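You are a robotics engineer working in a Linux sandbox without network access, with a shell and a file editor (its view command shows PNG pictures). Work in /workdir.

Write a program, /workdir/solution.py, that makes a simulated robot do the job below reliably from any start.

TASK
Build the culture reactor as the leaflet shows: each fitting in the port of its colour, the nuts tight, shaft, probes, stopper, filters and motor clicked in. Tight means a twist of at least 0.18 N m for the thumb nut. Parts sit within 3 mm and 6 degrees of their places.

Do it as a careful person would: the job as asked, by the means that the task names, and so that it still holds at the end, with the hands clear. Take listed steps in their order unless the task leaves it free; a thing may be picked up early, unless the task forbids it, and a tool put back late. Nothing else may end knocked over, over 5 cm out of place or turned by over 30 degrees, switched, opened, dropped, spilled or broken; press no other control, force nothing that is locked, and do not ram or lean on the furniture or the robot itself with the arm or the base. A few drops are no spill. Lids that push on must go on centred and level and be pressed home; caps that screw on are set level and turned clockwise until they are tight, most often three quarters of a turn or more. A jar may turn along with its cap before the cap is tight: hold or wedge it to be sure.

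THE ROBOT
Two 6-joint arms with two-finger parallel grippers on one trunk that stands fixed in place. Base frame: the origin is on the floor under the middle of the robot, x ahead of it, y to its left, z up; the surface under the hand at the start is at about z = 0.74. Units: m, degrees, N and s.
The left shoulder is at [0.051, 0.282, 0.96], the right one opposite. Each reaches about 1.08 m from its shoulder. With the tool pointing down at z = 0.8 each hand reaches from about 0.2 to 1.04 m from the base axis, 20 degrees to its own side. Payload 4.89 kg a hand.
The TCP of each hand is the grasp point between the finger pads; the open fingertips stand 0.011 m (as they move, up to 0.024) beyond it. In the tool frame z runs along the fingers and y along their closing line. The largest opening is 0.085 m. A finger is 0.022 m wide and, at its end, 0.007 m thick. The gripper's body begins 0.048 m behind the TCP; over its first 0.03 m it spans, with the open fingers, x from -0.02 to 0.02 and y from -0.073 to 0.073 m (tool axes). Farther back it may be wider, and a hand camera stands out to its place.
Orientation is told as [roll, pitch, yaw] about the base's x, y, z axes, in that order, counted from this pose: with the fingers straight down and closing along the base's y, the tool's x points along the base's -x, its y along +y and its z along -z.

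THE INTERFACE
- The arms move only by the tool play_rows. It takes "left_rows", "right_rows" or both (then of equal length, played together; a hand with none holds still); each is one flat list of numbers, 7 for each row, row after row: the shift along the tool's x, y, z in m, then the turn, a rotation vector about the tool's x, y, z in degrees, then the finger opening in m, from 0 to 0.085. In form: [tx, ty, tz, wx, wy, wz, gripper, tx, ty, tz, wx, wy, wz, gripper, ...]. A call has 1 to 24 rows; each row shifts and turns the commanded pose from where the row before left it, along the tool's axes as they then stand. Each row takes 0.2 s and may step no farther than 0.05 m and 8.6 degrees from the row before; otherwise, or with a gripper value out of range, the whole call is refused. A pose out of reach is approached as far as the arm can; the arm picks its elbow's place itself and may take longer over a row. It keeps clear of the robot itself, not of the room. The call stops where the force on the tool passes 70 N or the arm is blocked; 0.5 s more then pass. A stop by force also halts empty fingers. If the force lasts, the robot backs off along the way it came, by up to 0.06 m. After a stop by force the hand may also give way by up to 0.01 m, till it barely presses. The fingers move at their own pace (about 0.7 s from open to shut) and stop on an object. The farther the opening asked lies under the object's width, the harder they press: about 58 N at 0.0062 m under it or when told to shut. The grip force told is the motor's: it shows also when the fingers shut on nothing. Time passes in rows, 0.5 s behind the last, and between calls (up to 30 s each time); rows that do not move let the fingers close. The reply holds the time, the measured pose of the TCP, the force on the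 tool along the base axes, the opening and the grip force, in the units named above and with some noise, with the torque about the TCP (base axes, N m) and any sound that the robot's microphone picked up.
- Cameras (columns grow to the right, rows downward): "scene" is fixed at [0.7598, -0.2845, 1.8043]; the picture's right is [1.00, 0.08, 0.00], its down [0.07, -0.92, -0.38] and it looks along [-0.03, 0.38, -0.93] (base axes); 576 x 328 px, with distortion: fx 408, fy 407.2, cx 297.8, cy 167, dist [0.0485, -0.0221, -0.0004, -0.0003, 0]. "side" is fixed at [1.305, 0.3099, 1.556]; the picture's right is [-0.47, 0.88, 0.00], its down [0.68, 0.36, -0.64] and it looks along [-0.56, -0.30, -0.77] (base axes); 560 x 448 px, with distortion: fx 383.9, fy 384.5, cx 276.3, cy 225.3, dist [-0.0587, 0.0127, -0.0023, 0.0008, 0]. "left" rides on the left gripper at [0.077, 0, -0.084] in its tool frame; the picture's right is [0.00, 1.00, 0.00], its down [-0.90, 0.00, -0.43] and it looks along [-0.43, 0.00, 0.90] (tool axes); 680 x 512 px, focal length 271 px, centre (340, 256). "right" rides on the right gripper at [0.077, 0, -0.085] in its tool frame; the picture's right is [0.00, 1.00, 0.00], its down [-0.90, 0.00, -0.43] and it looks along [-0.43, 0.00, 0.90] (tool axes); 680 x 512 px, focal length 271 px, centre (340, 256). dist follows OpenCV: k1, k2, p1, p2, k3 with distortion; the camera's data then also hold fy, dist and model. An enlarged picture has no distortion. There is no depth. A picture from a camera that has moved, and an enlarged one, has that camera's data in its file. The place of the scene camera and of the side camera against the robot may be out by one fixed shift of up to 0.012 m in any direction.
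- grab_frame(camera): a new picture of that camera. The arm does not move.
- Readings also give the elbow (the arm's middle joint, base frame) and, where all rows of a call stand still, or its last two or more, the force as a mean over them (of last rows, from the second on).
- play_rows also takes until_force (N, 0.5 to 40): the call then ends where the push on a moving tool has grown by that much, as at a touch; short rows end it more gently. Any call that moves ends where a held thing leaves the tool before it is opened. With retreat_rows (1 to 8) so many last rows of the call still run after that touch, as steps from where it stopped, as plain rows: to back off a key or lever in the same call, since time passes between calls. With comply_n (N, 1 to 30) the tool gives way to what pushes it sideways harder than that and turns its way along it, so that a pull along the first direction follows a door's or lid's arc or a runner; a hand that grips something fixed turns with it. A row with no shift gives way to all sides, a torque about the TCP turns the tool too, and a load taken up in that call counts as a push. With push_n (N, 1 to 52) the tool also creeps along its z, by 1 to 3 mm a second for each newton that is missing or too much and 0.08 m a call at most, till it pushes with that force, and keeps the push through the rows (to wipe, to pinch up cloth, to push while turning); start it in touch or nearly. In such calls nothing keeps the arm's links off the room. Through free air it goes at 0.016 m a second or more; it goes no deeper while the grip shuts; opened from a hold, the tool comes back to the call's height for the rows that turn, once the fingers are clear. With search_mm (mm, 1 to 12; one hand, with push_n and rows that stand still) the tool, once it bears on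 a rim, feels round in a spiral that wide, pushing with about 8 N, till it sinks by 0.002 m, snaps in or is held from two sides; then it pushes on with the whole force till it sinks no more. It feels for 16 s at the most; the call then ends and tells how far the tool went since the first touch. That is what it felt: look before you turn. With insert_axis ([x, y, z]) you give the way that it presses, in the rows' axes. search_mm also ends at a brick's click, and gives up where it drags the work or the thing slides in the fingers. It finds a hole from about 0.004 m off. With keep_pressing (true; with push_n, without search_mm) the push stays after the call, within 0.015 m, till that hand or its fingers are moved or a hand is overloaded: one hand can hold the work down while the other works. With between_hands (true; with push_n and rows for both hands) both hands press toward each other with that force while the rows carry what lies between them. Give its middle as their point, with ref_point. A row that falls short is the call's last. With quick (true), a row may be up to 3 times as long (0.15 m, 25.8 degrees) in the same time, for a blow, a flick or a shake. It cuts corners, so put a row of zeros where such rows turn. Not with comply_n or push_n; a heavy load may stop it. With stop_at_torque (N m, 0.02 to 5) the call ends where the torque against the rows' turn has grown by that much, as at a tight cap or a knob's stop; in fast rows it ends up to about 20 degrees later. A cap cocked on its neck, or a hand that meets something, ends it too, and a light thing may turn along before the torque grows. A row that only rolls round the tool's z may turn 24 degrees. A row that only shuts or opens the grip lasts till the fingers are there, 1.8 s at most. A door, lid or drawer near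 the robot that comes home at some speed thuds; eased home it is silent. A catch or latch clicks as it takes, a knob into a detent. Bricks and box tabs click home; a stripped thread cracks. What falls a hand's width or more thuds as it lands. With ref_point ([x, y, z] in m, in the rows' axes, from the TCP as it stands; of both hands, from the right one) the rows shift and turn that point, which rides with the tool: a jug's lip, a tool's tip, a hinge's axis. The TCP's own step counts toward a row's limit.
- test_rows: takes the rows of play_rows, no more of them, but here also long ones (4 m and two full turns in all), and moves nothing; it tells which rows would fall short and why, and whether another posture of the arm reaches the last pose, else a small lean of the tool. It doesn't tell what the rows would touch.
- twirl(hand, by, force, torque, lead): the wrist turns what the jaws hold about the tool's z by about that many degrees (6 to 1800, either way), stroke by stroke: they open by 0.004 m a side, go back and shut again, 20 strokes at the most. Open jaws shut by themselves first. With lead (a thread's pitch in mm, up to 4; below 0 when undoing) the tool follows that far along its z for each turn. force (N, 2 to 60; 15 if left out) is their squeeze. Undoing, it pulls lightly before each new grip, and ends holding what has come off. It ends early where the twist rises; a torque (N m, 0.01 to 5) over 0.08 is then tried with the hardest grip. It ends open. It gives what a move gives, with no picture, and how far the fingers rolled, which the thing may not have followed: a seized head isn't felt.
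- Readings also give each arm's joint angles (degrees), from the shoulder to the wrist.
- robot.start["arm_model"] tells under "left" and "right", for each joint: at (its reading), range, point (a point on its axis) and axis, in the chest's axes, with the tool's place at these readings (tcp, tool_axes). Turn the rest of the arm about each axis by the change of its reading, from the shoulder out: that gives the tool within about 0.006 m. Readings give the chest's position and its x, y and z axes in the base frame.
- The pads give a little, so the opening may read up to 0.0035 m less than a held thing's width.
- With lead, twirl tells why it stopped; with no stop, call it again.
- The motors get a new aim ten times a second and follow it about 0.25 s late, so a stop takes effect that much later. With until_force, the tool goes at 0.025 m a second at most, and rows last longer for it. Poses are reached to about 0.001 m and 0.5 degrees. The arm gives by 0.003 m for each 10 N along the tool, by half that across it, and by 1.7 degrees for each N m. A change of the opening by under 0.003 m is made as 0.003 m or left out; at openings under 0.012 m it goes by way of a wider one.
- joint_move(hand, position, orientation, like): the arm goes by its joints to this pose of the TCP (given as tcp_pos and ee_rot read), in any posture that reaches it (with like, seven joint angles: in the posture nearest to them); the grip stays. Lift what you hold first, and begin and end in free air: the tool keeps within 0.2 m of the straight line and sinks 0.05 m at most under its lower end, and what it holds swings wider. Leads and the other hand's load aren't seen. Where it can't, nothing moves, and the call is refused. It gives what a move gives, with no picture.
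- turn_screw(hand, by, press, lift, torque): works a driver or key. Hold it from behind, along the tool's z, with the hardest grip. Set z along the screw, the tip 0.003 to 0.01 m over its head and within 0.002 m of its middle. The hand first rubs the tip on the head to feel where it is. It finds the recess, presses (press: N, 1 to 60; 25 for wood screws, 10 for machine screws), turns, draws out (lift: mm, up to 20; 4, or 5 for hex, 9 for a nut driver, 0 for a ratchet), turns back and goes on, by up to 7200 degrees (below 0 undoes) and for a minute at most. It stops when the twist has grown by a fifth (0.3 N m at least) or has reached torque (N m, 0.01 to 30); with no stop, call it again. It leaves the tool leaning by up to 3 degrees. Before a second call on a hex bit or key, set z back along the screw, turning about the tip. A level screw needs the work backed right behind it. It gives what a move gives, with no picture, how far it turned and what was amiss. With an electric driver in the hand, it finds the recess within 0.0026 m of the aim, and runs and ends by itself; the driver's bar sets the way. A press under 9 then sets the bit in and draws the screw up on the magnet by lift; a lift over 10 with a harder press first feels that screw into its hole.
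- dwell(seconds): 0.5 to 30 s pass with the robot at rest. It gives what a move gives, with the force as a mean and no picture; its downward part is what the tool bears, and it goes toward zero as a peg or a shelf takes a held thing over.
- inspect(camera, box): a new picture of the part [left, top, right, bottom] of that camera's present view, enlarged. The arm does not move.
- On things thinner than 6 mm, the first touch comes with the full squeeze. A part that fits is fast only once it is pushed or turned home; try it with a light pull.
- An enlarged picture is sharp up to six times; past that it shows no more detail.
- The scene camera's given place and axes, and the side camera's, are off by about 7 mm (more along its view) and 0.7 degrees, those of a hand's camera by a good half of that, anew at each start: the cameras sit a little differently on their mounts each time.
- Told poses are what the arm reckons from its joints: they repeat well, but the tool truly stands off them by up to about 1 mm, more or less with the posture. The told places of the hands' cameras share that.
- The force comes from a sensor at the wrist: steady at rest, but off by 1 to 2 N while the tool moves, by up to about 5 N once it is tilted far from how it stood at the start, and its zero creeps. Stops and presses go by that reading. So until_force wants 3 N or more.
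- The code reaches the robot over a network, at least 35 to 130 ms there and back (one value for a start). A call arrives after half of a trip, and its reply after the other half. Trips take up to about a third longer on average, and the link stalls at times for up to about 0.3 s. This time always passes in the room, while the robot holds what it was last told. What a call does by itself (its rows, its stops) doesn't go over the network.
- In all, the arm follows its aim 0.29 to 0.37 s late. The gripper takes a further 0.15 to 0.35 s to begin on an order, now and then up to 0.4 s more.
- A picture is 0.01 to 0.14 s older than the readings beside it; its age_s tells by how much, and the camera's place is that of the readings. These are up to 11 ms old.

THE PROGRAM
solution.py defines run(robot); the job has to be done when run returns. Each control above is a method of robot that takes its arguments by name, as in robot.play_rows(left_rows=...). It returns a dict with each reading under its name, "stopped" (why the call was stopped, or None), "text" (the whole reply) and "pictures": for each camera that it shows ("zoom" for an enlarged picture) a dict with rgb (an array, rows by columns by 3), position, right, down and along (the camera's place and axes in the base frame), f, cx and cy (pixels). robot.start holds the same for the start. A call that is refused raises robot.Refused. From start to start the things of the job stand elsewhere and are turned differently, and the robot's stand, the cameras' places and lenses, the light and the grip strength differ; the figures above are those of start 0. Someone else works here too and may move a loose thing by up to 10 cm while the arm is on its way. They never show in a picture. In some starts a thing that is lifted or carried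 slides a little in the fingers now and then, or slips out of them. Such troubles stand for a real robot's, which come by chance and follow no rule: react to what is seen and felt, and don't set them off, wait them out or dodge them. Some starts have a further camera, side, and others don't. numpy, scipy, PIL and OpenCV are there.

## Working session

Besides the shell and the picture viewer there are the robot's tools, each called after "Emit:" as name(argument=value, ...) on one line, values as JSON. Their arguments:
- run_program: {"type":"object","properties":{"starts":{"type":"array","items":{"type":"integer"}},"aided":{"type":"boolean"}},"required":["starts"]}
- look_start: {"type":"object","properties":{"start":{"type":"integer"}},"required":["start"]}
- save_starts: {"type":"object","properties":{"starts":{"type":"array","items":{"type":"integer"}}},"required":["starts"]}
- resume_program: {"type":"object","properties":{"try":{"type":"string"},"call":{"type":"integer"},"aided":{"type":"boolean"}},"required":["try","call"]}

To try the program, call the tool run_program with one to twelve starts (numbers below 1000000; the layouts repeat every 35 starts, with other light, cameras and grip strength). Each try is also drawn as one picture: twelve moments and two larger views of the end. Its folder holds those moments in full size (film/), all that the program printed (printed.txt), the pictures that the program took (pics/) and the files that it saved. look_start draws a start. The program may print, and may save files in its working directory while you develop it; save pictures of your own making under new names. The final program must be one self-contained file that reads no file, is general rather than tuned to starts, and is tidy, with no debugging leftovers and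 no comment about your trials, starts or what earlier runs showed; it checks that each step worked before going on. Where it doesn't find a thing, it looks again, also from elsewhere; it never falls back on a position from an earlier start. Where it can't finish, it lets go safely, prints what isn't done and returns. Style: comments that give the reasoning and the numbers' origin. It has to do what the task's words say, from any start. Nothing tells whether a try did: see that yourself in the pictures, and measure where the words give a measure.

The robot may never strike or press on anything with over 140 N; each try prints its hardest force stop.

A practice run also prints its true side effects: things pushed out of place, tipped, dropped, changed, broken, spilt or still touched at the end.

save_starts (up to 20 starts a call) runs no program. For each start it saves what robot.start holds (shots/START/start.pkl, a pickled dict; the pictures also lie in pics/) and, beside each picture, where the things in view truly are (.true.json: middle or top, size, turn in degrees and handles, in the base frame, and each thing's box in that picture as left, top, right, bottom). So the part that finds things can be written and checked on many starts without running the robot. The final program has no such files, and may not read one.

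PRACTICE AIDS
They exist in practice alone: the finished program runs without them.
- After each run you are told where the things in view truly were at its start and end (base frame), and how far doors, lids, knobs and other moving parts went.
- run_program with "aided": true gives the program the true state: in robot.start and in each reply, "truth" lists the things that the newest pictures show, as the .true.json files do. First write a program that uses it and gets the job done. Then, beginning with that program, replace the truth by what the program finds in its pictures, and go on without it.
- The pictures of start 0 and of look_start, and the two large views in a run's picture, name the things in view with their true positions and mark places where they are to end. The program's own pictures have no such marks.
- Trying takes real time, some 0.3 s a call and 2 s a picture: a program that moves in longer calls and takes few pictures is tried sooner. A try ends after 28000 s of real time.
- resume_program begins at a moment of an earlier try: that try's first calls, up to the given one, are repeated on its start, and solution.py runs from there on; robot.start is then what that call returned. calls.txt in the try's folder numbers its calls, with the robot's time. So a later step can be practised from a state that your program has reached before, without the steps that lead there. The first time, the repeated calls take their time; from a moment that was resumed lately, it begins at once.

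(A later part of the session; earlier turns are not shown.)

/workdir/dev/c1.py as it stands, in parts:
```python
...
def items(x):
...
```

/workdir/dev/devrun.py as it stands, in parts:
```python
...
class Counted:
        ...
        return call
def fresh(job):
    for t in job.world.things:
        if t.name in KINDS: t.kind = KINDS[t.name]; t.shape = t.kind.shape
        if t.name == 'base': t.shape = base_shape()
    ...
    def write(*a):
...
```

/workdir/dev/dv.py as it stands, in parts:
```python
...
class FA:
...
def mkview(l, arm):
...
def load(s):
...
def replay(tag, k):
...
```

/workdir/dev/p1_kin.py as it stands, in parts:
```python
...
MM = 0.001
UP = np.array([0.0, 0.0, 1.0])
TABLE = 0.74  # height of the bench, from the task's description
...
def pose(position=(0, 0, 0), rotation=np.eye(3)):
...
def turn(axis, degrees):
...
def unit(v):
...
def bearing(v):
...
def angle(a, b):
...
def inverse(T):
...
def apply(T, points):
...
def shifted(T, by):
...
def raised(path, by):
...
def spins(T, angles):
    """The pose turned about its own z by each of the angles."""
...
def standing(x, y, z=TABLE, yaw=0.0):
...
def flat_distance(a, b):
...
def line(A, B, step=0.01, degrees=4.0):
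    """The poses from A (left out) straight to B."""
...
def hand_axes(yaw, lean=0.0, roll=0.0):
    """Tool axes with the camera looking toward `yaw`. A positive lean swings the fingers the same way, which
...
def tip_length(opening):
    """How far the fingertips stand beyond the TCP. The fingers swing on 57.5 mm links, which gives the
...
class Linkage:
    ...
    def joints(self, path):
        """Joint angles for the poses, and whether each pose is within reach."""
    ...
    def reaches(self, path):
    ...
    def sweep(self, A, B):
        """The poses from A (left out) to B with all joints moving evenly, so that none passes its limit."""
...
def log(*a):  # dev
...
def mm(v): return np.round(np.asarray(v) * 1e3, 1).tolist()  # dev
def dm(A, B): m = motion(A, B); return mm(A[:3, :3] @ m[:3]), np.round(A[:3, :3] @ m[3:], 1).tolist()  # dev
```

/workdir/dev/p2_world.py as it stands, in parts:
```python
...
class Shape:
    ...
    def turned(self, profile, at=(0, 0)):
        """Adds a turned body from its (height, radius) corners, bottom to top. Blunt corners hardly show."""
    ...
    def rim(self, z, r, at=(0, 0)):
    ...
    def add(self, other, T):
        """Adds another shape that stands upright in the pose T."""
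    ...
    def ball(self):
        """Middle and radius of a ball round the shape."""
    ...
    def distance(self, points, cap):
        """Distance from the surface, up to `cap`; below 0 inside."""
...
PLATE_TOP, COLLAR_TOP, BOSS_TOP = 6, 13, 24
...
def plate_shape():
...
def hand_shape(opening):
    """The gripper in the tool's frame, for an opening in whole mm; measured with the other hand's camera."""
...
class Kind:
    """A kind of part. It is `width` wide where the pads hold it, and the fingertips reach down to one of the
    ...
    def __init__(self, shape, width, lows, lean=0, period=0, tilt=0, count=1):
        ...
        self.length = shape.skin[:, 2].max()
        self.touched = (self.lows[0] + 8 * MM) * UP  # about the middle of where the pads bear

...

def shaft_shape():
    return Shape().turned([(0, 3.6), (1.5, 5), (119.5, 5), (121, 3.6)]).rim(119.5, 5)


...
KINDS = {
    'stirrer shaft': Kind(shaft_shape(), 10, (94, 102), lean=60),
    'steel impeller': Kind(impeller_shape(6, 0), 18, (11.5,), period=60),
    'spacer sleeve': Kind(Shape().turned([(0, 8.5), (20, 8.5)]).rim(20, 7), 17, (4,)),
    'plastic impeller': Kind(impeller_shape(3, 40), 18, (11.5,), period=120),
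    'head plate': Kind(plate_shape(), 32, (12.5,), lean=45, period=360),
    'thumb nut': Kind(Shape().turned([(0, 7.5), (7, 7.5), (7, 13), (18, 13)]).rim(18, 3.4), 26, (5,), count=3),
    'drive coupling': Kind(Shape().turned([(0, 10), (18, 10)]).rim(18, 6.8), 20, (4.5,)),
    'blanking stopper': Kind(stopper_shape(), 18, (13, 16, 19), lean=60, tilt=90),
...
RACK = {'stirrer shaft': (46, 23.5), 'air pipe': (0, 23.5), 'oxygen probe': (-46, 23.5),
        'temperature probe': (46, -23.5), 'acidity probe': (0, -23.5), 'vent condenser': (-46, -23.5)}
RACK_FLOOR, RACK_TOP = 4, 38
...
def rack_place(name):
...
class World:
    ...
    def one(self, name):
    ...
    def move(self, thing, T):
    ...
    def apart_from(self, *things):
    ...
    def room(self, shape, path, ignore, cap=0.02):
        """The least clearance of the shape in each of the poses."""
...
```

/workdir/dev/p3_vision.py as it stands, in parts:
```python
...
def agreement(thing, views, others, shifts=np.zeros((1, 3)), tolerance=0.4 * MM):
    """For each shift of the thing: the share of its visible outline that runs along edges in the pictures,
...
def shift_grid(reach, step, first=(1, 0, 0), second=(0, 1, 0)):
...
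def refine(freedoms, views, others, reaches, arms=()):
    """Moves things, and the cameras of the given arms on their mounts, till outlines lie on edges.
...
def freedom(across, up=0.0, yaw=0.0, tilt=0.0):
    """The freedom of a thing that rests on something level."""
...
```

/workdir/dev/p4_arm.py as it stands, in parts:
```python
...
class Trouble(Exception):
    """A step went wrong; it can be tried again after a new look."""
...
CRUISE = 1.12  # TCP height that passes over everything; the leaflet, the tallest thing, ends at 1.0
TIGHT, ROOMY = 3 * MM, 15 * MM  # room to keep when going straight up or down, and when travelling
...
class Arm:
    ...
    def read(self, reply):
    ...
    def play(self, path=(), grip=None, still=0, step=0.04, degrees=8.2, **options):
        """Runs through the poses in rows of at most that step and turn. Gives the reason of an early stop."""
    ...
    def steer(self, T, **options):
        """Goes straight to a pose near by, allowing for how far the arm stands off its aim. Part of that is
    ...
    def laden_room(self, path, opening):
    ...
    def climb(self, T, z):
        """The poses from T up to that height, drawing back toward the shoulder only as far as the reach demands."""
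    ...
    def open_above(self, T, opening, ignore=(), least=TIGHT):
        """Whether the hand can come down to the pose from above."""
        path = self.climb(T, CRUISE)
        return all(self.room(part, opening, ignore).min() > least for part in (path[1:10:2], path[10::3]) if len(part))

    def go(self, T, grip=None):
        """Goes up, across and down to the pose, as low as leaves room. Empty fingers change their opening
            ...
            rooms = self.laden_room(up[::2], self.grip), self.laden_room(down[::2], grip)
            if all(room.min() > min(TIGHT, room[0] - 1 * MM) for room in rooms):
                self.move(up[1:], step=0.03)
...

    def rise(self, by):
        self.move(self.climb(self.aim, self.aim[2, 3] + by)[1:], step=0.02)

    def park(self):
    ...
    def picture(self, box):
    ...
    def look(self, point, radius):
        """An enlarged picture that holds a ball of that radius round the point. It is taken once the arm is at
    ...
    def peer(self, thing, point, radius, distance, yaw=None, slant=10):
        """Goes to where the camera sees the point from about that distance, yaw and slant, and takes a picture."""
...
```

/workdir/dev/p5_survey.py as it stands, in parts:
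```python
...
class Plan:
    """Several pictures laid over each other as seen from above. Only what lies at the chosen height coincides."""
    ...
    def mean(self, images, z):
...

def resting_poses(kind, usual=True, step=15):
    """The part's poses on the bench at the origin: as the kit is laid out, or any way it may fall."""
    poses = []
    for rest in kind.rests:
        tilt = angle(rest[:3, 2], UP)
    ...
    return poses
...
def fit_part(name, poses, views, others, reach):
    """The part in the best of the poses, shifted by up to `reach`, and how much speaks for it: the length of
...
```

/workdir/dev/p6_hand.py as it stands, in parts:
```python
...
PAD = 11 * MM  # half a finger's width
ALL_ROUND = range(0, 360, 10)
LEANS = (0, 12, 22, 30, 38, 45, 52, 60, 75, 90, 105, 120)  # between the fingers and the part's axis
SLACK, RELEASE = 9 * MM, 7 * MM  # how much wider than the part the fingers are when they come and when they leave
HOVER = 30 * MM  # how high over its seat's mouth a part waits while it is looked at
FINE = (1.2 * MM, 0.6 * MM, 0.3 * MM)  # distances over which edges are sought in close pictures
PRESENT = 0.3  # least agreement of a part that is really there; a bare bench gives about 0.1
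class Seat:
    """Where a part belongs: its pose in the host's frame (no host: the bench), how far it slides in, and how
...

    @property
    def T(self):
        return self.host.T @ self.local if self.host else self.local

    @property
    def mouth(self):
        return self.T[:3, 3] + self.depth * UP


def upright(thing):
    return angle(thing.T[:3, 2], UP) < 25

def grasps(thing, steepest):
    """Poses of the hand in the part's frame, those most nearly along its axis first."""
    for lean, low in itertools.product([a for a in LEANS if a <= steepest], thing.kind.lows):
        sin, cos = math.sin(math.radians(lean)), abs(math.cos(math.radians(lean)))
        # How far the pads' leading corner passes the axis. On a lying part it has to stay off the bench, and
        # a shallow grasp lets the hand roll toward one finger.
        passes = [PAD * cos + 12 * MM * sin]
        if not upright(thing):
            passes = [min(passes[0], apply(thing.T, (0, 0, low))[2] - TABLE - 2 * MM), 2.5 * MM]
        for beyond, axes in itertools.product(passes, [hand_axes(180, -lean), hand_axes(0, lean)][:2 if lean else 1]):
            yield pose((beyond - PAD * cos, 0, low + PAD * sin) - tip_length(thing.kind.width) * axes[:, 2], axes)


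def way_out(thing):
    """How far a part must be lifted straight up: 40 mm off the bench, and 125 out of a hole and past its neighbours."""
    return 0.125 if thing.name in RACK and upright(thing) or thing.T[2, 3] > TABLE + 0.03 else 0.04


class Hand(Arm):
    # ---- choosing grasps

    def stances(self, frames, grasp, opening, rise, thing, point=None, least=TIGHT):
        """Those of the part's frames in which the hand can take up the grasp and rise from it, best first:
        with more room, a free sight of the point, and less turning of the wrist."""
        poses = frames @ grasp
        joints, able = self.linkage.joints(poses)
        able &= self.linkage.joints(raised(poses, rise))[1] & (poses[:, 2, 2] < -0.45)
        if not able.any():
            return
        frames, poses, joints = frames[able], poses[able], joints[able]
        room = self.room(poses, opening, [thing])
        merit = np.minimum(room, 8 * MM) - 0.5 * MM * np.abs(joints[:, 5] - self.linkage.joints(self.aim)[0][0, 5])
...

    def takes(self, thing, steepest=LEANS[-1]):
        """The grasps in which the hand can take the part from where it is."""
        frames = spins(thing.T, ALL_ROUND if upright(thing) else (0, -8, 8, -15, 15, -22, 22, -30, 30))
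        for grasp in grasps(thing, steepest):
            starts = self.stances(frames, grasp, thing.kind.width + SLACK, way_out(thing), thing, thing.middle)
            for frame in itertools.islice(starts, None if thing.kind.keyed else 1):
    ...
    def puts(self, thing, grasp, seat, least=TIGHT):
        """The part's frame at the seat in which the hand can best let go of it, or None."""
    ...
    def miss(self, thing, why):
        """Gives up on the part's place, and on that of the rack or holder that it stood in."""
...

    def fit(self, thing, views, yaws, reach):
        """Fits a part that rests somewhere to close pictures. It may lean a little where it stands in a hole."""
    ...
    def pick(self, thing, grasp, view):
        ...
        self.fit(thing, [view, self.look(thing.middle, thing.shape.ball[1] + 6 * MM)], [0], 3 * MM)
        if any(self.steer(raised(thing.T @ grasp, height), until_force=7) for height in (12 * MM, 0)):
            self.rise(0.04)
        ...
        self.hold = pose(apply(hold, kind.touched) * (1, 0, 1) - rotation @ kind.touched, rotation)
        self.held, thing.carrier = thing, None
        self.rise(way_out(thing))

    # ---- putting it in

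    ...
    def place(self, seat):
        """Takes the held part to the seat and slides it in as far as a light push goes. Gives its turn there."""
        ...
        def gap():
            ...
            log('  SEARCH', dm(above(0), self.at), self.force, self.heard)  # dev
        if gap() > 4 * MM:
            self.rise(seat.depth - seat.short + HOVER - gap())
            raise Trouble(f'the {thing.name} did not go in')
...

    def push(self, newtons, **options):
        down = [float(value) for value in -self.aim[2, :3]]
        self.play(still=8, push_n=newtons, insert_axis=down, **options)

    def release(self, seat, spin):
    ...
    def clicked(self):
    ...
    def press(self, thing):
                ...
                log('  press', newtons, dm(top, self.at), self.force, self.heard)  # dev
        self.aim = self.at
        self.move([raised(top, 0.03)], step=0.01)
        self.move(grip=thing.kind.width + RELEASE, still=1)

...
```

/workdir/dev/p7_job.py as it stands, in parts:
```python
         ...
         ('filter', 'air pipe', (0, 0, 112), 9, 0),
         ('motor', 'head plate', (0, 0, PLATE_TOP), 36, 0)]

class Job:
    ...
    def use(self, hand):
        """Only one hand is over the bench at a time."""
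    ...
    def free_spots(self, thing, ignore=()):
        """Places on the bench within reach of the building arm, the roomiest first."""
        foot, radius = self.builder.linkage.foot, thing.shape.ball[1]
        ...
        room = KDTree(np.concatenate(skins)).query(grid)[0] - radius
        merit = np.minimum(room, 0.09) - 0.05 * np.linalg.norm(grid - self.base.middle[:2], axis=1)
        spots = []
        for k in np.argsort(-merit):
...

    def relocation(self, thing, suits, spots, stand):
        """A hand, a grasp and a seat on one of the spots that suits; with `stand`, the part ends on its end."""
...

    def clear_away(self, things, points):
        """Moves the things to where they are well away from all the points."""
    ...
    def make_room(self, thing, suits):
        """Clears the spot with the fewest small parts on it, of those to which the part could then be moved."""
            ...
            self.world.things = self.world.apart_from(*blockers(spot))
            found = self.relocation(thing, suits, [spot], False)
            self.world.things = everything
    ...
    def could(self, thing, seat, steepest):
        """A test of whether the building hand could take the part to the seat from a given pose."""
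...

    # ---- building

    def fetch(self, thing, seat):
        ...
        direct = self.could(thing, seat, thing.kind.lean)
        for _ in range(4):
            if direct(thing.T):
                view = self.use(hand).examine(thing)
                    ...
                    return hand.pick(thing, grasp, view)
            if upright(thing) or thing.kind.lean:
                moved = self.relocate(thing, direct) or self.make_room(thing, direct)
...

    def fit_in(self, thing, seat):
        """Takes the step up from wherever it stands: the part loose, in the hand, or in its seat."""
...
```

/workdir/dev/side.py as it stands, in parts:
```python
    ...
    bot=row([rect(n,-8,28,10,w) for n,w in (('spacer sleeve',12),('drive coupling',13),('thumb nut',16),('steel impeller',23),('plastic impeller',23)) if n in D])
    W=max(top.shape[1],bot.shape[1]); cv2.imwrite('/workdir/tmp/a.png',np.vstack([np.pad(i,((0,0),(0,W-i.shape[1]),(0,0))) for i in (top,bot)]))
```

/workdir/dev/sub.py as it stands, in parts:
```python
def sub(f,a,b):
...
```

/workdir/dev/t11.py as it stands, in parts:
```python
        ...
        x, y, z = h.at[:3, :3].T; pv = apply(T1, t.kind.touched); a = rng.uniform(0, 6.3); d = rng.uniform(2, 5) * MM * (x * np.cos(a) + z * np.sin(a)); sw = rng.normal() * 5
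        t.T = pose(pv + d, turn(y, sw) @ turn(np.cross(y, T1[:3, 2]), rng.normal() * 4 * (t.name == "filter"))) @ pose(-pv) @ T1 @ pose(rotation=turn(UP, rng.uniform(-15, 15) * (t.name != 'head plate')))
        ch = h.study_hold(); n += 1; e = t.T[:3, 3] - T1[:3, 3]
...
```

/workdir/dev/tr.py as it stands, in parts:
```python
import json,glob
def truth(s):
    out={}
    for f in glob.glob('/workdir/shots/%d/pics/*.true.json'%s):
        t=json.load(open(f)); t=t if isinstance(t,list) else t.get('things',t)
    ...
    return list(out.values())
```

```bash
cd /workdir/dev; cat fake.py; cat > /tmp/q2.py <<'E'
from t7 import *
import devrun
np.set_printoptions(precision=3, suppress=True, linewidth=200)
def at(tag, stage, k):
    job, first, n = pickle.load(open('/workdir/log/%s/%d.pkl' % (tag, stage), 'rb')); devrun.fresh(job)
    name, T, v, w, tr = replay(tag, k)
    for a, b in zip(job.world.things, w.things): a.T, a.lost = b.T, b.lost
    h = job.builder; h.aim = h.at = v.hand.T; h.grip = h.opening = OPEN
    return job, h
job, h = at('018_start7', 18, 114); m = job.world.one('motor'); print(m.middle, m.T[:3, 2], job.base.middle, job.base.T[:3, 0])
seat = Seat(job.world.one('head plate'), pose((0, 0, .013)), 29)
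hand, grasp, s = job.relocation(m, job.could(m, seat, 0), job.free_spots(m), True)
T = raised(m.T @ grasp, .04); print(T); top = max(h.aim[2, 3], T[2, 3])
for z in (0, top, top + 0.04, top + 0.09, max(top + 0.14, CRUISE), CRUISE + 0.13):
    up, down = h.climb(h.aim, z), h.climb(T, z); across = h.linkage.sweep(up[-1], down[-1])
    print(z, up[-1][:3, 3], down[-1][:3, 3], mm(h.laden_room(across[::-2], OPEN).min()), mm(h.laden_room(up[::2], OPEN).min()), mm(h.laden_room(down[::2], .0476)))
print(mm(h.room(h.climb(m.T @ grasp, CRUISE), .0476, [m])))
E
./py /tmp/q2.py
```

```text
"""stub robot: checks row limits and reach only"""
import pickle
from p1_kin import *
class Fake:
    class Refused(Exception): pass
    def __init__(s, start=0):
        s.start = pickle.load(open('/workdir/shots/%d/start.pkl' % start, 'rb')); s.r = {k: v for k, v in s.start.items() if k != 'pictures'}; s.r['stopped'] = None; s.r['text'] = ''
        s.T = {h: pose(s.r[h + '_tcp_pos'], Rotation.from_euler('xyz', s.r[h + '_ee_rot'], degrees=True).as_matrix() @ FINGERS_DOWN) for h in ('left', 'right')}; s.n = 0; s.width = 0
    def play_rows(s, **k):
        for h, sg in (('left', 1), ('right', -1)):
            if h + '_rows' in k:
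                rows = np.reshape(k[h + '_rows'], (-1, 7)); assert 1 <= len(rows) <= 24
                for r in rows:
                    assert np.linalg.norm(r[:3]) <= .05 and np.linalg.norm(r[3:6]) <= (24 if np.abs(r[[0, 1, 2, 3, 4]]).max() == 0 else 8.6) and 0 <= r[6] <= .085, r
                    s.T[h] = s.T[h] @ pose(r[:3], Rotation.from_rotvec(r[3:6], degrees=True).as_matrix()); s.n += 1
                    q = Linkage((.06, .42 * sg, .96)).joints(s.T[h])[0][0]; assert q[2] > .1 and abs(q[5]) < 2.97, q
                s.r[h + '_tcp_pos'] = s.T[h][:3, 3]; s.r[h + '_ee_rot'] = Rotation.from_matrix(s.T[h][:3, :3] @ FINGERS_DOWN).as_euler('xyz', degrees=True); s.r[h + '_opening'] = r[6] or s.width
        return dict(s.r)
    def inspect(s, camera, box): return dict(pictures=dict(zoom=s.start['pictures'][camera]))
    def twirl(s, **k): return dict(s.r, stopped='torque')
[0.915 0.122 0.759] [-0.494 -0.869  0.   ] [0.817 0.191 0.806] [-0.682 -0.731  0.   ]
[[-0.428 -0.869  0.247  0.897]
 [-0.753  0.494  0.435  0.091]
 [-0.5    0.    -0.866  0.822]
 [ 0.     0.     0.     1.   ]]
0 [0.879 0.142 0.878] [0.897 0.091 0.822] 5.6 15.7 [10.4]
0.8776 [0.879 0.142 0.878] [0.897 0.091 0.882] 3.7 15.7 [10.4, 6.9, 2.0, 3.4]
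0.9176000000000001 [0.879 0.142 0.928] [0.897 0.091 0.922] 20.0 15.7 [10.4, 6.9, 2.0, 3.4, 15.2, 20.0]
0.9676 [0.879 0.142 0.968] [0.897 0.091 0.972] 20.0 15.7 [10.4, 6.9, 2.0, 3.4, 15.2, 20.0, 20.0, 20.0]
1.12 [0.826 0.16  1.128] [0.845 0.111 1.122] 20.0 15.7 [10.4, 6.9, 2.0, 3.4, 15.2, 20.0, 20.0, 20.0, 20.0, 20.0, 20.0, 20.0, 20.0, 20.0, 20.0, 20.0]
1.25 [0.739 0.189 1.258] [0.769 0.141 1.252] 20.0 15.7 [10.4, 6.9, 2.0, 3.4, 15.2, 20.0, 20.0, 20.0, 20.0, 20.0, 20.0, 20.0, 20.0, 20.0, 20.0, 20.0, 20.0, 20.0, 20.0, 20.0, 20.0, 20.0]
[3.3, 10.2, 10.4, 10.4, 10.4, 9.3, 6.9, 3.2, 2.0, 3.4, 3.4, 7.9, 15.2, 20.0, 20.0, 20.0, 20.0, 20.0, 20.0, 20.0, 20.0, 20.0, 20.0, 20.0, 20.0, 20.0, 20.0, 20.0, 20.0, 20.0, 20.0, 20.0, 20.0, 20.0, 20.0]
```

```bash
cd /workdir/dev; cut -c1-220 ../log/018_start22/log.txt | grep -v '    off' | sed -n '28,36p;84,92p'; ls ../log/018_start22/*.pkl | grep -v '/v' | tr '\n' ' '; grep -h "survey" ../log/018_start22/log.txt | cut -c1-200
```

```text
81/146s confirm stirrer shaft [0.1, 0.0, 0.2] agree 0.66 #10 true-seen [-0.2, 0.1, 0.3] tilt 0
81/146s == stage 2 steel impeller cpu 51
85/152s fit steel impeller [602.0, -232.1, 749.6] by [0.5, -0.9, 0.1] tilt 0.0 agree 0.83 #11 true-seen [-0.0, 1.1, 0.4] tilt 0
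85/152s pick steel impeller lean 0 [0.0, 0.0, 35.9]
89/156s fit steel impeller [602.1, -232.1, 749.5] by [0.0, 0.0, -0.1] tilt 0.0 agree 0.67 #12 true-seen [-0.1, 1.1, 0.5] tilt 0
91/159s     stop [601.7, -232.3, 774.5] aim [0.7, -0.2, 11.6] [-0.1  1.3  0.7] [-0.19  0.02  0.01] stopped in row 2 (right hand): the force on the tool changed by as much as was asked; the 
92/161s TROUBLE the fingers met something on their way to the steel impeller
130/212s   found steel impeller [602.0, -232.1, 749.5] tilt 0 gain 0.163
130/212s survey [('rack', [564.8, -132.3]), ('base', [787.0, -85.1]), ('leafl', [994.9, -350.5]), ('holde', [563.6, -40.0]), ('head ', [1006.9, -124.5])]  []
272/422s survey [('rack', [564.8, -132.3]), ('base', [787.0, -85.1]), ('leafl', [994.9, -350.5]), ('holde', [563.6, -40.0]), ('head ', [1057.8, -102.5])]  []
272/422s TROUBLE there is no way to bring the head plate to its place
272/422s TROUBLE there is no way to bring the head plate to its place
288/449s base [787.0, -85.1, 740.0] -177.58 ([0.0, -0.1, 0.0], [0.0, 0.0, -0.2]) agree 0.64 0.46 ([2.9, -1.5, -5.0], [0.1, 0.2, -0.2]) #33 #34 #35 #36 #37 true-seen [-0.0, 0.1, 0.0] tilt 0
288/449s TROUBLE there is no way to bring the head plate to its place
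288/449s TROUBLE there is no way to bring the head plate to its place
288/449s TROUBLE there is no way to bring the head plate to its place
288/449s TROUBLE there is no way to bring the head plate to its place
288/449s Traceback (most recent call last):
../log/018_start22/1.pkl ../log/018_start22/2.pkl ../log/018_start22/3.pkl ../log/018_start22/4.pkl ../log/018_start22/5.pkl ../log/018_start22/sv1.pkl ../log/018_start22/sv2.pkl ../log/018_start22/sv3.pkl 40/52s survey [('rack', [564.8, -132.3]), ('base', [788.8, -85.4]), ('leafl', [994.9, -350.5]), ('holde', [563.6, -40.0]), ('head ', [1006.9, -124.5])]  []
130/212s survey [('rack', [564.8, -132.3]), ('base', [787.0, -85.1]), ('leafl', [994.9, -350.5]), ('holde', [563.6, -40.0]), ('head ', [1006.9, -124.5])]  []
272/422s survey [('rack', [564.8, -132.3]), ('base', [787.0, -85.1]), ('leafl', [994.9, -350.5]), ('holde', [563.6, -40.0]), ('head ', [1057.8, -102.5])]  []
```

```bash
cd /workdir/dev; cat > /tmp/q2.py <<'E'
from t7 import *
import devrun
np.set_printoptions(precision=3, suppress=True, linewidth=200)
def at(tag, stage, k):
    job, first, n = pickle.load(open('/workdir/log/%s/%d.pkl' % (tag, stage), 'rb')); devrun.fresh(job)
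    name, T, v, w, tr = replay(tag, k)
    for a, b in zip(job.world.things, w.things): a.T, a.lost = b.T, b.lost
    h = job.builder; h.aim = h.at = v.hand.T; h.grip = h.opening = OPEN
    return job, h
job, h = at('018_start22', 5, 37); m = job.world.one('head plate'); print(m.T[:3, 3], job.world.bench, [flat_distance(m.T[:3, 3], a.linkage.foot) for a in job.hands])
for a in job.hands:
  for g in grasps(m, 60):
    P = spins(m.T, range(0, 360, 5)) @ g; ok = a.linkage.joints(P)[1]; ok2 = ok & a.linkage.joints(raised(P, .04))[1]
    print(a.side, '%.0f' % angle(-g[:3, 2], UP), g[0, 3] > 0, ok.sum(), ok2.sum(), mm(a.room(P[ok], .041, [m])) if ok.any() else '')
from dv import *
V = [mkview(l, FA(l['side'])) for l in pickle.load(open('/workdir/log/018_start22/sv3.pkl', 'rb'))[0]]
pl = Plan(V); im = pl.mean([v.rgb.astype(np.float32) for v in V], .75)[:, :, ::-1].astype(np.uint8); cv2.imwrite('/workdir/tmp/a.png', cv2.resize(im[::-1], None, fx=2.4, fy=2.4))
E
./py /tmp/q2.py | grep -v ' 0 0 $'
```

```text
[ 1.057 -0.115  0.74 ] [[ 0.276 -0.5  ]
 [ 1.251 -0.5  ]
 [ 1.251  0.199]
 [ 0.276  0.199]] [1.1316313186750868, 1.0424690506243128]
right 38 False 4 4 [-62.7, -59.6, -60.7, -63.9]
right 38 False 10 10 [-5.7, -11.9, -21.9, -32.8, -43.3, -53.3, -62.7, -59.6, -60.7, -63.9]
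right 45 False 8 8 [-64.6, -56.5, -58.8, -64.0, -65.7, -75.0, -38.9, -28.4]
right 45 False 14 14 [-29.8, -32.7, -41.8, -50.8, -63.0, -56.3, -64.6, -56.5, -58.8, -64.0, -65.7, -75.0, -38.9, -28.4]
right 52 False 8 8 [-62.4, -57.1, -55.4, -67.9, -79.4, -81.3, -54.1, -47.4]
right 52 False 14 14 [-39.2, -52.9, -54.8, -61.9, -61.2, -57.2, -62.4, -57.1, -55.4, -67.9, -79.4, -81.3, -54.1, -47.4]
right 60 False 6 6 [-54.8, -66.1, -80.0, -78.4, -84.2, -53.6]
right 60 False 14 14 [-48.0, -57.9, -56.9, -59.3, -59.5, -56.9, -43.0, -54.8, -66.1, -80.0, -78.4, -84.2, -53.6, -48.6]
```

View /workdir/tmp/a.png

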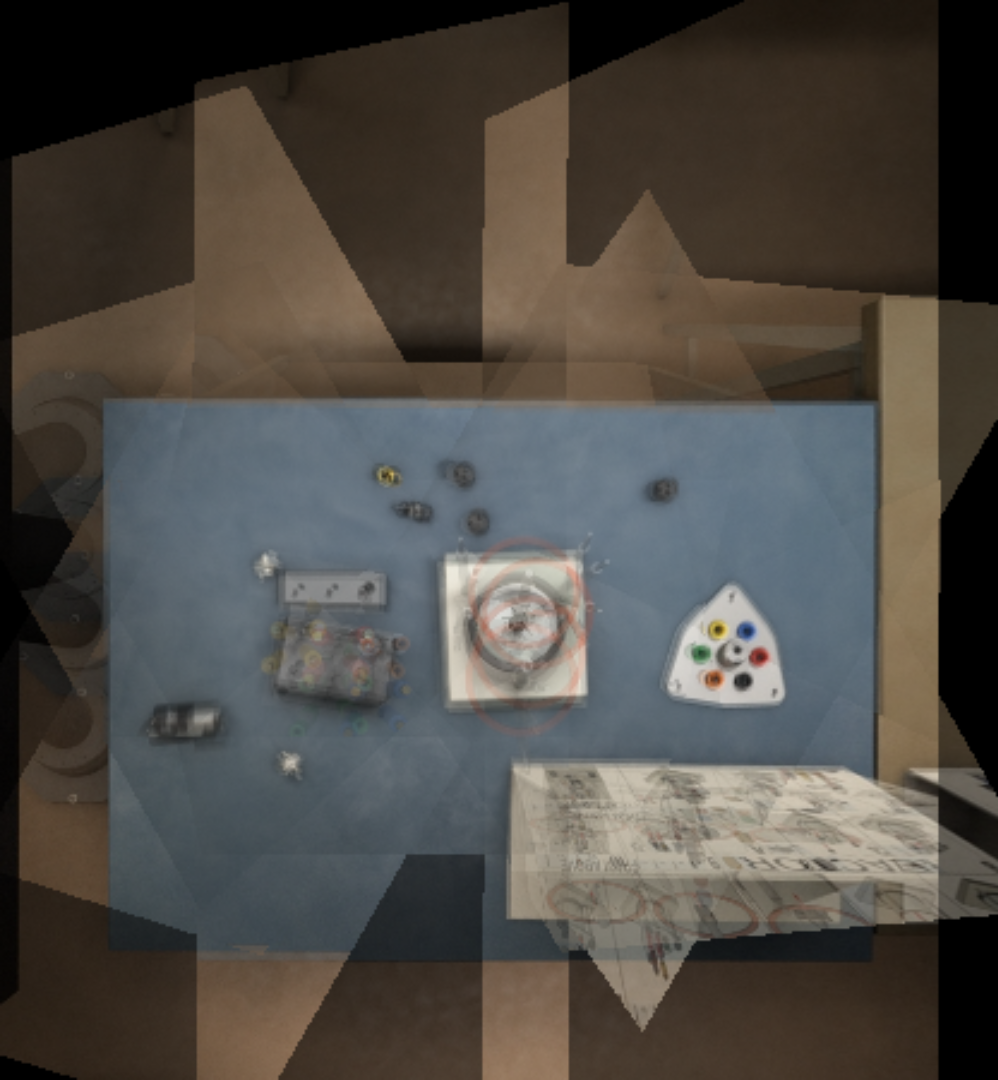

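```bash
cd /workdir/dev; cp -r /workdir/dev /workdir/tmp/dev_018; cat > /tmp/e.py <<'E'
from sub import sub
# ---- arm
sub('p4_arm.py', "for part in (path[1:10:2], path[10::3]) if len(part))", "for part in (path[1:6], path[6:14], path[14::2]) if len(part))")
sub('p4_arm.py', "for z in (0, top, top + 0.04, top + 0.09, max(top + 0.14, CRUISE), CRUISE + 0.13):", "for z in (0, *np.arange(top, max(top, CRUISE) + 0.15, 0.04)):")
sub('p4_arm.py', "room.min() > min(TIGHT, room[0] - 1 * MM) for room in rooms", "room.min() > min(TIGHT / 2, room[0] - 1 * MM) for room in rooms")
sub('p4_arm.py', '''        self.move(self.climb(self.aim, self.aim[2, 3] + by)[1:], step=0.02)
''', '''        """Rises out of a touch, and forgets what the touch may have left between the arm's aim and its place."""
        self.move(self.climb(self.aim, self.aim[2, 3] + by)[1:], step=0.02, still=1)
        log('    risen', *dm(self.aim, self.at))  # dev
        self.aim = self.at
''')
# ---- world
sub('p2_world.py', "Kind(plate_shape(), 32, (12.5,), lean=45, period=360)", "Kind(plate_shape(), 32, (13.8,), lean=45, period=360)")
sub('p2_world.py', "Kind(Shape().turned([(0, 8.5), (20, 8.5)]).rim(20, 7), 17, (4,))", "Kind(ring_shape(8.5, 20, 7), 17, (4,))")
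sub('p2_world.py', "Kind(Shape().turned([(0, 10), (18, 10)]).rim(18, 6.8), 20, (4.5,))", "Kind(ring_shape(10, 18, 6.8), 20, (4.5,))")
sub('p2_world.py', "Kind(Shape().turned([(0, 7.5), (7, 7.5), (7, 13), (18, 13)]).rim(18, 3.4), 26, (5,), count=3)", "Kind(nut_shape(), 26, (5,), count=3)")
sub('p2_world.py', '''def shaft_shape():''', '''def ring_shape(radius, height, hole):
    return Shape().turned([(0, radius), (height, radius)]).rim(height, hole)


def nut_shape():
    return Shape().turned([(0, 7.5), (7, 7.5), (7, 13), (18, 13)]).rim(0, 3.4).rim(18, 3.4)


def shaft_shape():''')
sub('p2_world.py', '''    @property
    def middle(self):
        return apply(self.T, self.shape.ball[0])
''', '''    @property
    def middle(self):
        return apply(self.T, self.shape.ball[0])

    @property
    def tilt(self):
        return angle(self.T[:3, 2], UP)
''')
# ---- survey
sub('p5_survey.py', '''def resting_poses(kind, usual=True, step=15):
    """The part's poses on the bench at the origin: as the kit is laid out, or any way it may fall."""
    poses = []
''', '''def resting_poses(kind, usual):
    """The part's poses on the bench at the origin: as the kit is laid out, or any way it may fall."""
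    poses, step = [], next(a for a in (15, 10, 6, 4) if math.radians(a) * kind.shape.ball[1] < 6 * MM or a == 4)
''')
s = open('p6_hand.py').read()
a, b = s.index('def upright(thing):'), s.index('class Hand(Arm):')
s = s[:a] + '''def grasps(thing, steepest):
    """Poses of the hand in the part's frame, those most nearly along its axis first, and the part's frames to
    try them in: all round if it stands, else those that have the hand more or less on top."""
    kind, lows, flip = thing.kind, thing.kind.lows, np.eye(4)
    lying = 25 < thing.tilt < 155
    frames = spins(thing.T, bearing(-thing.T[2, :3]) + np.array([0, -8, 8, -15, 15, -22, 22, -30, 30]) if lying else ALL_ROUND)
    if thing.tilt >= 155:  # on its head, it is taken from the other end
        lows, flip = [5 * MM], pose(kind.length * UP, turn((0, 1, 0), 180))
    closed = hand_shape(round(kind.width / MM) + 1)
    for lean, low in itertools.product(LEANS, lows):
        sin, cos = math.sin(math.radians(lean)), abs(math.cos(math.radians(lean)))
        # How far the pads' leading corner passes the axis. On a lying part the tips have to stay off the bench,
        # and a shallow grasp lets the hand roll toward one finger.
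        passes = [PAD * cos + 12 * MM * sin]
        if lying:
            spare = apply(frames[0], (12 * MM * sin, 0, low + PAD * sin))[2] - TABLE - 2 * MM
            spare -= PAD * abs(math.cos(math.radians(lean - thing.tilt + 90)))
            deepest = passes[0] + min(spare, 0) / math.sin(math.radians(thing.tilt))
            passes = [deepest, 2.5 * MM] if deepest > 4 * MM else [deepest] if deepest > 2 * MM else []
        for beyond, axes in itertools.product(passes, [hand_axes(180, -lean), hand_axes(0, lean)][:2 if lean else 1]):
            grasp = flip @ pose((beyond - PAD * cos, 0, low + PAD * sin) - tip_length(kind.width) * axes[:, 2], axes)
            if angle(grasp[:3, 2], -UP) < steepest + 1 and closed.distance(apply(inverse(grasp), kind.shape.skin), MM).min() > 0:
                yield frames, grasp


def way_out(thing):
    """How far a part must be lifted straight up: 40 mm off the bench, and 125 out of a hole and past its neighbours."""
    return 0.125 if thing.name in RACK and thing.tilt < 25 or thing.T[2, 3] > TABLE + 0.04 else 0.04


''' + s[b:]
open('p6_hand.py', 'w').write(s)
sub('p6_hand.py', '''class Hand(Arm):
''', '''class Hand(Arm):
    def __init__(self, *basics):
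        super().__init__(*basics)
        self.shunned = []  # poses in which the hand failed to take a part

''')
sub('p6_hand.py', '''        if not able.any():
            return
''', '''        for T in self.shunned:
            able &= (np.abs(poses - T)[:, :3] > [0.25, 0.25, 0.25, 0.01]).any((1, 2))
        if not able.any():
            return
''')
sub('p6_hand.py', '''    def takes(self, thing, steepest=LEANS[-1]):
        """The grasps in which the hand can take the part from where it is."""
        frames = spins(thing.T, ALL_ROUND if upright(thing) else (0, -8, 8, -15, 15, -22, 22, -30, 30))
        for grasp in grasps(thing, steepest):
''', '''    def takes(self, thing, steepest=180):
        """The grasps in which the hand can take the part from where it is."""
        for frames, grasp in grasps(thing, steepest):
''')
s = open('p6_hand.py').read()
a, b = s.index('    def fit(self, thing'), s.index('        if any(self.steer(raised(thing.T @ grasp, height)')
s = s[:a] + '''    def fit(self, thing, views, poses, reach):
        """Fits a part that rests somewhere to close pictures, and gives it with its agreement. It may lean a little
        where it stands in a hole."""
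        others = self.world.apart_from(thing)
        seen = fit_part(thing.name, poses, views, others, reach)[0]
        refine({seen: freedom(2 * MM, 0.2 * MM, 3, 0.7 if thing.carrier else 0)}, views, others, FINE)
        return seen, agreement(seen, views[-1:], others)[0][0]

    def accept(self, thing, seen, score, view):
        log('fit', thing.name, mm(seen.middle), 'by', mm(seen.middle - thing.middle), 'tilt %.1f' % seen.tilt, 'agree %.2f' % score, (seen, view))  # dev
        if score < PRESENT:
            self.miss(thing, f'the {thing.name} is not where it was')
        thing.T = seen.T

    def examine(self, thing):
        """Measures the part from above, and gives the picture. End-on, a rod looks much like the hole that it
        stands in, so it is seen from a slant."""
        radius = thing.shape.ball[1]
        view = self.peer(thing, thing.middle, radius + 14 * MM, radius + 0.16, slant=30 if thing.carrier else 10)
        yaws = (-4, 0, 4) if thing.kind.keyed or thing.tilt > 25 else range(0, thing.kind.period or 1, 15)
        poses = [pose(thing.middle, turn(UP, yaw)) @ pose(-thing.middle) @ thing.T for yaw in yaws]
        seen, score = self.fit(thing, [view], poses, (6 if thing.carrier else 12) * MM)
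        if not thing.carrier and not thing.kind.keyed:  # from close by, it may plainly rest in another way than thought
            poses = [shifted(T, thing.middle * (1, 1, 0)) for T in resting_poses(thing.kind, usual=False)]
            seen, score = max((seen, score), self.fit(thing, [view], poses, 12 * MM), key=lambda fit: fit[1] + 0.1 * (fit[0] is seen))
        self.accept(thing, seen, score, view)
        return view

    def pick(self, thing, grasp, view):
        kind = thing.kind
        self.shunned.append(thing.T @ grasp)
        self.go(raised(thing.T @ grasp, 0.04), grip=kind.width + SLACK)
        views = [view, self.look(thing.middle, thing.shape.ball[1] + 6 * MM)]
        self.accept(thing, *self.fit(thing, views, [thing.T], 3 * MM), views[1])
''' + s[b:]
open('p6_hand.py', 'w').write(s)
sub('p6_hand.py', '''        self.held, thing.carrier = thing, None
        self.rise(way_out(thing))
''', '''        self.held, thing.carrier = thing, None
        self.shunned.clear()
        self.rise(way_out(thing))
''')
sub('p6_hand.py', '''        if gap() > 4 * MM:
            self.rise(seat''', '''        if gap() > 4 * MM and not self.clicked():
            self.rise(seat''')
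sub('p6_hand.py', '''    def push(self, newtons, **options):
        down = [float(value) for value in -self.aim[2, :3]]
        self.play(still=8, push_n=newtons, insert_axis=down, **options)
''', '''    def push(self, newtons, path=(), **options):
        """Pushes straight down, then eases off: the arm gives by 0.3 mm a newton, so its aim is that much too deep."""
        down = [float(value) for value in -self.aim[2, :3]]
        if not self.play(path, still=0 if len(path) else 8, push_n=newtons, insert_axis=down, **options):
            log('    pushed', self.force)  # dev
            self.aim = raised(self.at, -0.3 * MM * newtons)
            self.play([self.at])
''')
sub('p6_hand.py', '''        self.aim = self.at
        self.move([raised(top, 0.03)], step=0.01)
''', '''        self.rise(0.03)
''')
s = open('p6_hand.py').read()
s += '''
    def pull(self, plate, shift):
        """Slides the head plate over the bench with shut fingertips pressed on its leading edge, which is some
        60 mm nearer than its boss. Tells whether there was a way to."""
        edge = apply(plate.T, PLATE_TOP * MM * UP) + 0.056 * unit(shift)
        for lean, side in itertools.product(LEANS[:8], (1, -1)):
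            axes = hand_axes(90 - 90 * side, lean * side)
            grasp = pose(PAD * math.sin(math.radians(lean)) * UP - tip_length(0) * axes[:, 2], axes)
            for frame in self.stances(spins(pose(edge), ALL_ROUND), grasp, 0, 0.02, plate):
                path = line(frame @ grasp, shifted(frame @ grasp, shift))
                if self.linkage.reaches(path) and self.room(path, 0, [plate]).min() > TIGHT and self.open_above(path[-1], 0, [plate]):
                    self.go(raised(frame @ grasp, 0.02), grip=0)
                    self.steer(raised(frame @ grasp, 8 * MM))
                    self.steer(raised(frame @ grasp, -3 * MM), until_force=5)
                    self.push(12, [shifted(self.aim, shift)], step=0.005)  # four times the plate's weight
                    self.rise(0.03)
                    plate.lost = True
                    return True
        return False
'''
open('p6_hand.py', 'w').write(s)

# ---- job
s = open('p7_job.py').read()
a, b = s.index('    def relocation(self'), s.index('    def clear_away(self')
s = s[:a] + '''    def placings(self, hand, thing, grasp, spot):
        """The seats in which the hand can set the part down with that grasp: first standing, then lying."""
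        kind, opening = thing.kind, thing.kind.width + RELEASE
        if spot is None:
            seat = Seat(self.world.one('rack'), rack_place(thing.name), RACK_TOP - RACK_FLOOR)
            if hand.puts(thing, grasp, seat) is not None:
                yield seat
            return
        rests = [np.eye(4)] if kind.stands else []
        if not kind.period:  # turned so that the fingers' closing line is level
            rests += list(spins(min(kind.rests, key=lambda T: abs(T[2, 2])), np.array([90, 270]) - bearing(grasp[:3, 1])))
        for rest in rests:
            frames = np.array([standing(*spot, yaw=yaw) @ rest for yaw in ALL_ROUND])
            for frame in hand.stances(frames, grasp, opening, HOVER, thing):
                yield Seat(None, frame)
                if rest[2, 2] > 0.9 and not kind.keyed:
                    break

    def relocation(self, thing, suits, spots):
        """A hand, a grasp and a seat that suits, on one of the spots; the spot None is the part's hole in the rack."""
        takes, tried = {}, set()
        for hand in self.hands:  # with the fingers as nearly straight down as may be, a few for each lean
            every = sorted(hand.takes(thing), key=lambda grasp: round((thing.T @ grasp)[2, 2], 2))
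            leans = itertools.groupby(every, lambda grasp: round(grasp[2, 2], 2))
            takes[hand] = [grasp for _, same in leans for grasp in itertools.islice(same, 2 if thing.kind.keyed else 3)]
        for k, hand in itertools.product(range(len(spots)), sorted(self.hands, key=lambda hand: hand is not self.builder)):
            for grasp in takes[hand]:
                for seat in self.placings(hand, thing, grasp, spots[k]):
                    way = k, *np.round(3 * seat.T[:3, 1 if thing.kind.keyed else 2])
                    if way not in tried and suits(seat.T):
                        return hand, grasp, seat
                    tried.add(way)
        return None

    def resting_spots(self, thing):
        return [None] * (thing.name in RACK and not thing.carrier) + self.free_spots(thing)

    def relocate(self, thing, suits, spots=None):
        """Sets the part down in a pose that suits, if there is a way to."""
        view = None
        for _ in range(3):  # the plan is made again once the hand that is to take the part has measured it
            found = self.relocation(thing, suits, spots or self.resting_spots(thing))
            if not found:
                return False
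            hand, grasp, seat = found
            if view and view.arm is hand:
                break
            view = self.use(hand).examine(thing)
        log('relocate', thing.name, hand.side, mm(seat.T[:2, 3]), 'lean %.0f' % angle(-grasp[:3, 2], UP), 'tilt %.0f to %.0f' % (thing.tilt, angle(seat.T[:3, 2], UP)))  # dev
        hand.pick(thing, grasp, view)
        hand.release(seat, hand.place(seat))
        return True

    def put_down(self, hand):
        """Puts the held part back in the rack or on a free spot, in any way that its grasp allows."""
        thing = hand.held
        seats = (seat for spot in self.resting_spots(thing) for seat in self.placings(hand, thing, inverse(hand.hold), spot))
        seat = next(seats, None)
        if seat is None:
            raise Trouble(f'there is nowhere to put the {thing.name} down')
        log('put down', thing.name, mm(seat.T[:3, 3]))  # dev
        self.use(hand).release(seat, hand.place(seat))

''' + s[b:]
s = s.replace("self.relocation(thing, suits, [spot], False)", "self.relocation(thing, suits, [spot])")
s = s.replace('''        merit = np.minimum(room, 0.09) - 0.05 * np.linalg.norm(grid - self.base.middle[:2], axis=1)
''', '''        merit = np.minimum(room, 0.08) - 0.1 * np.linalg.norm(grid - thing.middle[:2], axis=1)
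''').replace('the roomiest first."""', 'those that are roomy and near the part first."""')
a, b = s.index('            if upright(thing) or thing.kind.lean:'), s.index('    def fit_in(self')
s = s[:a] + '''            if self.relocate(thing, direct) or self.make_room(thing, direct):
                continue
            if thing.kind.keyed:
                self.draw_plate_near(thing)
            # Failing that, it is first laid so that it can be stood up from there.
            stand = self.rack_seat(thing) if thing.name in RACK else Seat(None, standing(*self.free_spots(thing)[0]))
            if thing.tilt < 25 or not self.relocate(thing, self.could(thing, stand, 60)):
                break
        for hand in self.hands:
            hand.shunned.clear()
        raise Trouble(f'there is no way to bring the {thing.name} to its place')

''' + s[b:]
s = s.replace('''            seat = Seat(self.world.one('rack'), rack_place(thing.name), RACK_TOP - RACK_FLOOR)
            if hand.puts(thing, grasp, seat) is not None:
                yield seat
''', '''            if hand.puts(thing, grasp, self.rack_seat(thing)) is not None:
                yield self.rack_seat(thing)
''').replace('''    def placings(self''', '''    def rack_seat(self, thing):
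        return Seat(self.world.one('rack'), rack_place(thing.name), RACK_TOP - RACK_FLOOR)

    def placings(self''')
s = s.replace('''    # ---- building
''', '''    def draw_plate_near(self, plate):
        """Pulls the plate, which no hand can lift from where it lies, as far toward an arm as its way is clear."""
        hand = min(self.hands, key=lambda hand: flat_distance(plate.middle, hand.linkage.foot))
        far = flat_distance(plate.middle, hand.linkage.foot)
        self.use(hand).examine(plate)
        for shift in sorted(shift_grid(0.1, 0.02), key=lambda shift: flat_distance(plate.middle + shift, hand.linkage.foot)):
            if flat_distance(plate.middle + shift, hand.linkage.foot) > far - 0.02:
                return
            way = raised(line(plate.T, shifted(plate.T, shift)), 0.01)
            if self.world.room(plate.shape, way, [plate]).min() > 0.01 and hand.pull(plate, shift):
                log('pulled', mm(shift))  # dev
                raise Trouble('the head plate had to be pulled nearer')

    # ---- building
''')
s = s.replace("('motor', 'head plate', (0, 0, PLATE_TOP), 36, 0)]", "('motor', 'head plate', (0, 0, 13), 29, 0)]")
s = s.replace("        for _ in range(4):\n            if direct(thing.T):", "        for _ in range(5):\n            if direct(thing.T):")
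open('p7_job.py', 'w').write(s)
sub('p2_world.py', '''        self.touched =''', '''        self.stands = shape.rims[0][3] > 7 * MM  # whether its foot is wide enough to stand it on
        self.touched =''')
sub('devrun.py', "def fresh(job):\n", "def fresh(job):\n    for h in job.hands: h.shunned = []\n")
E
./py /tmp/e.py; grep -n "upright" p*.py; ./py - <<'E'
from p7_job import *
for n, k in KINDS.items(): print(n, k.stands, [round(angle(T[:3, 2], UP)) for T in k.rests], len(resting_poses(k, False)))
E
```

```text
p2_world.py:57:        """Adds another shape that stands upright in the pose T."""
stirrer shaft False [90] 90
steel impeller True [0, 180, 90] 32
spacer sleeve True [0, 90, 180] 26
plastic impeller True [0, 180, 90] 40
head plate True [0, 180] 180
thumb nut True [90, 180, 52, 0] 50
drive coupling True [0, 90, 180] 26
blanking stopper False [90, 180, 0] 26
temperature probe False [87] 60
oxygen probe False [87] 60
acidity probe False [87] 60
vent condenser False [85, 180] 61
air pipe False [88] 90
filter False [48, 90, 135] 72
motor True [0, 90, 180] 62
```

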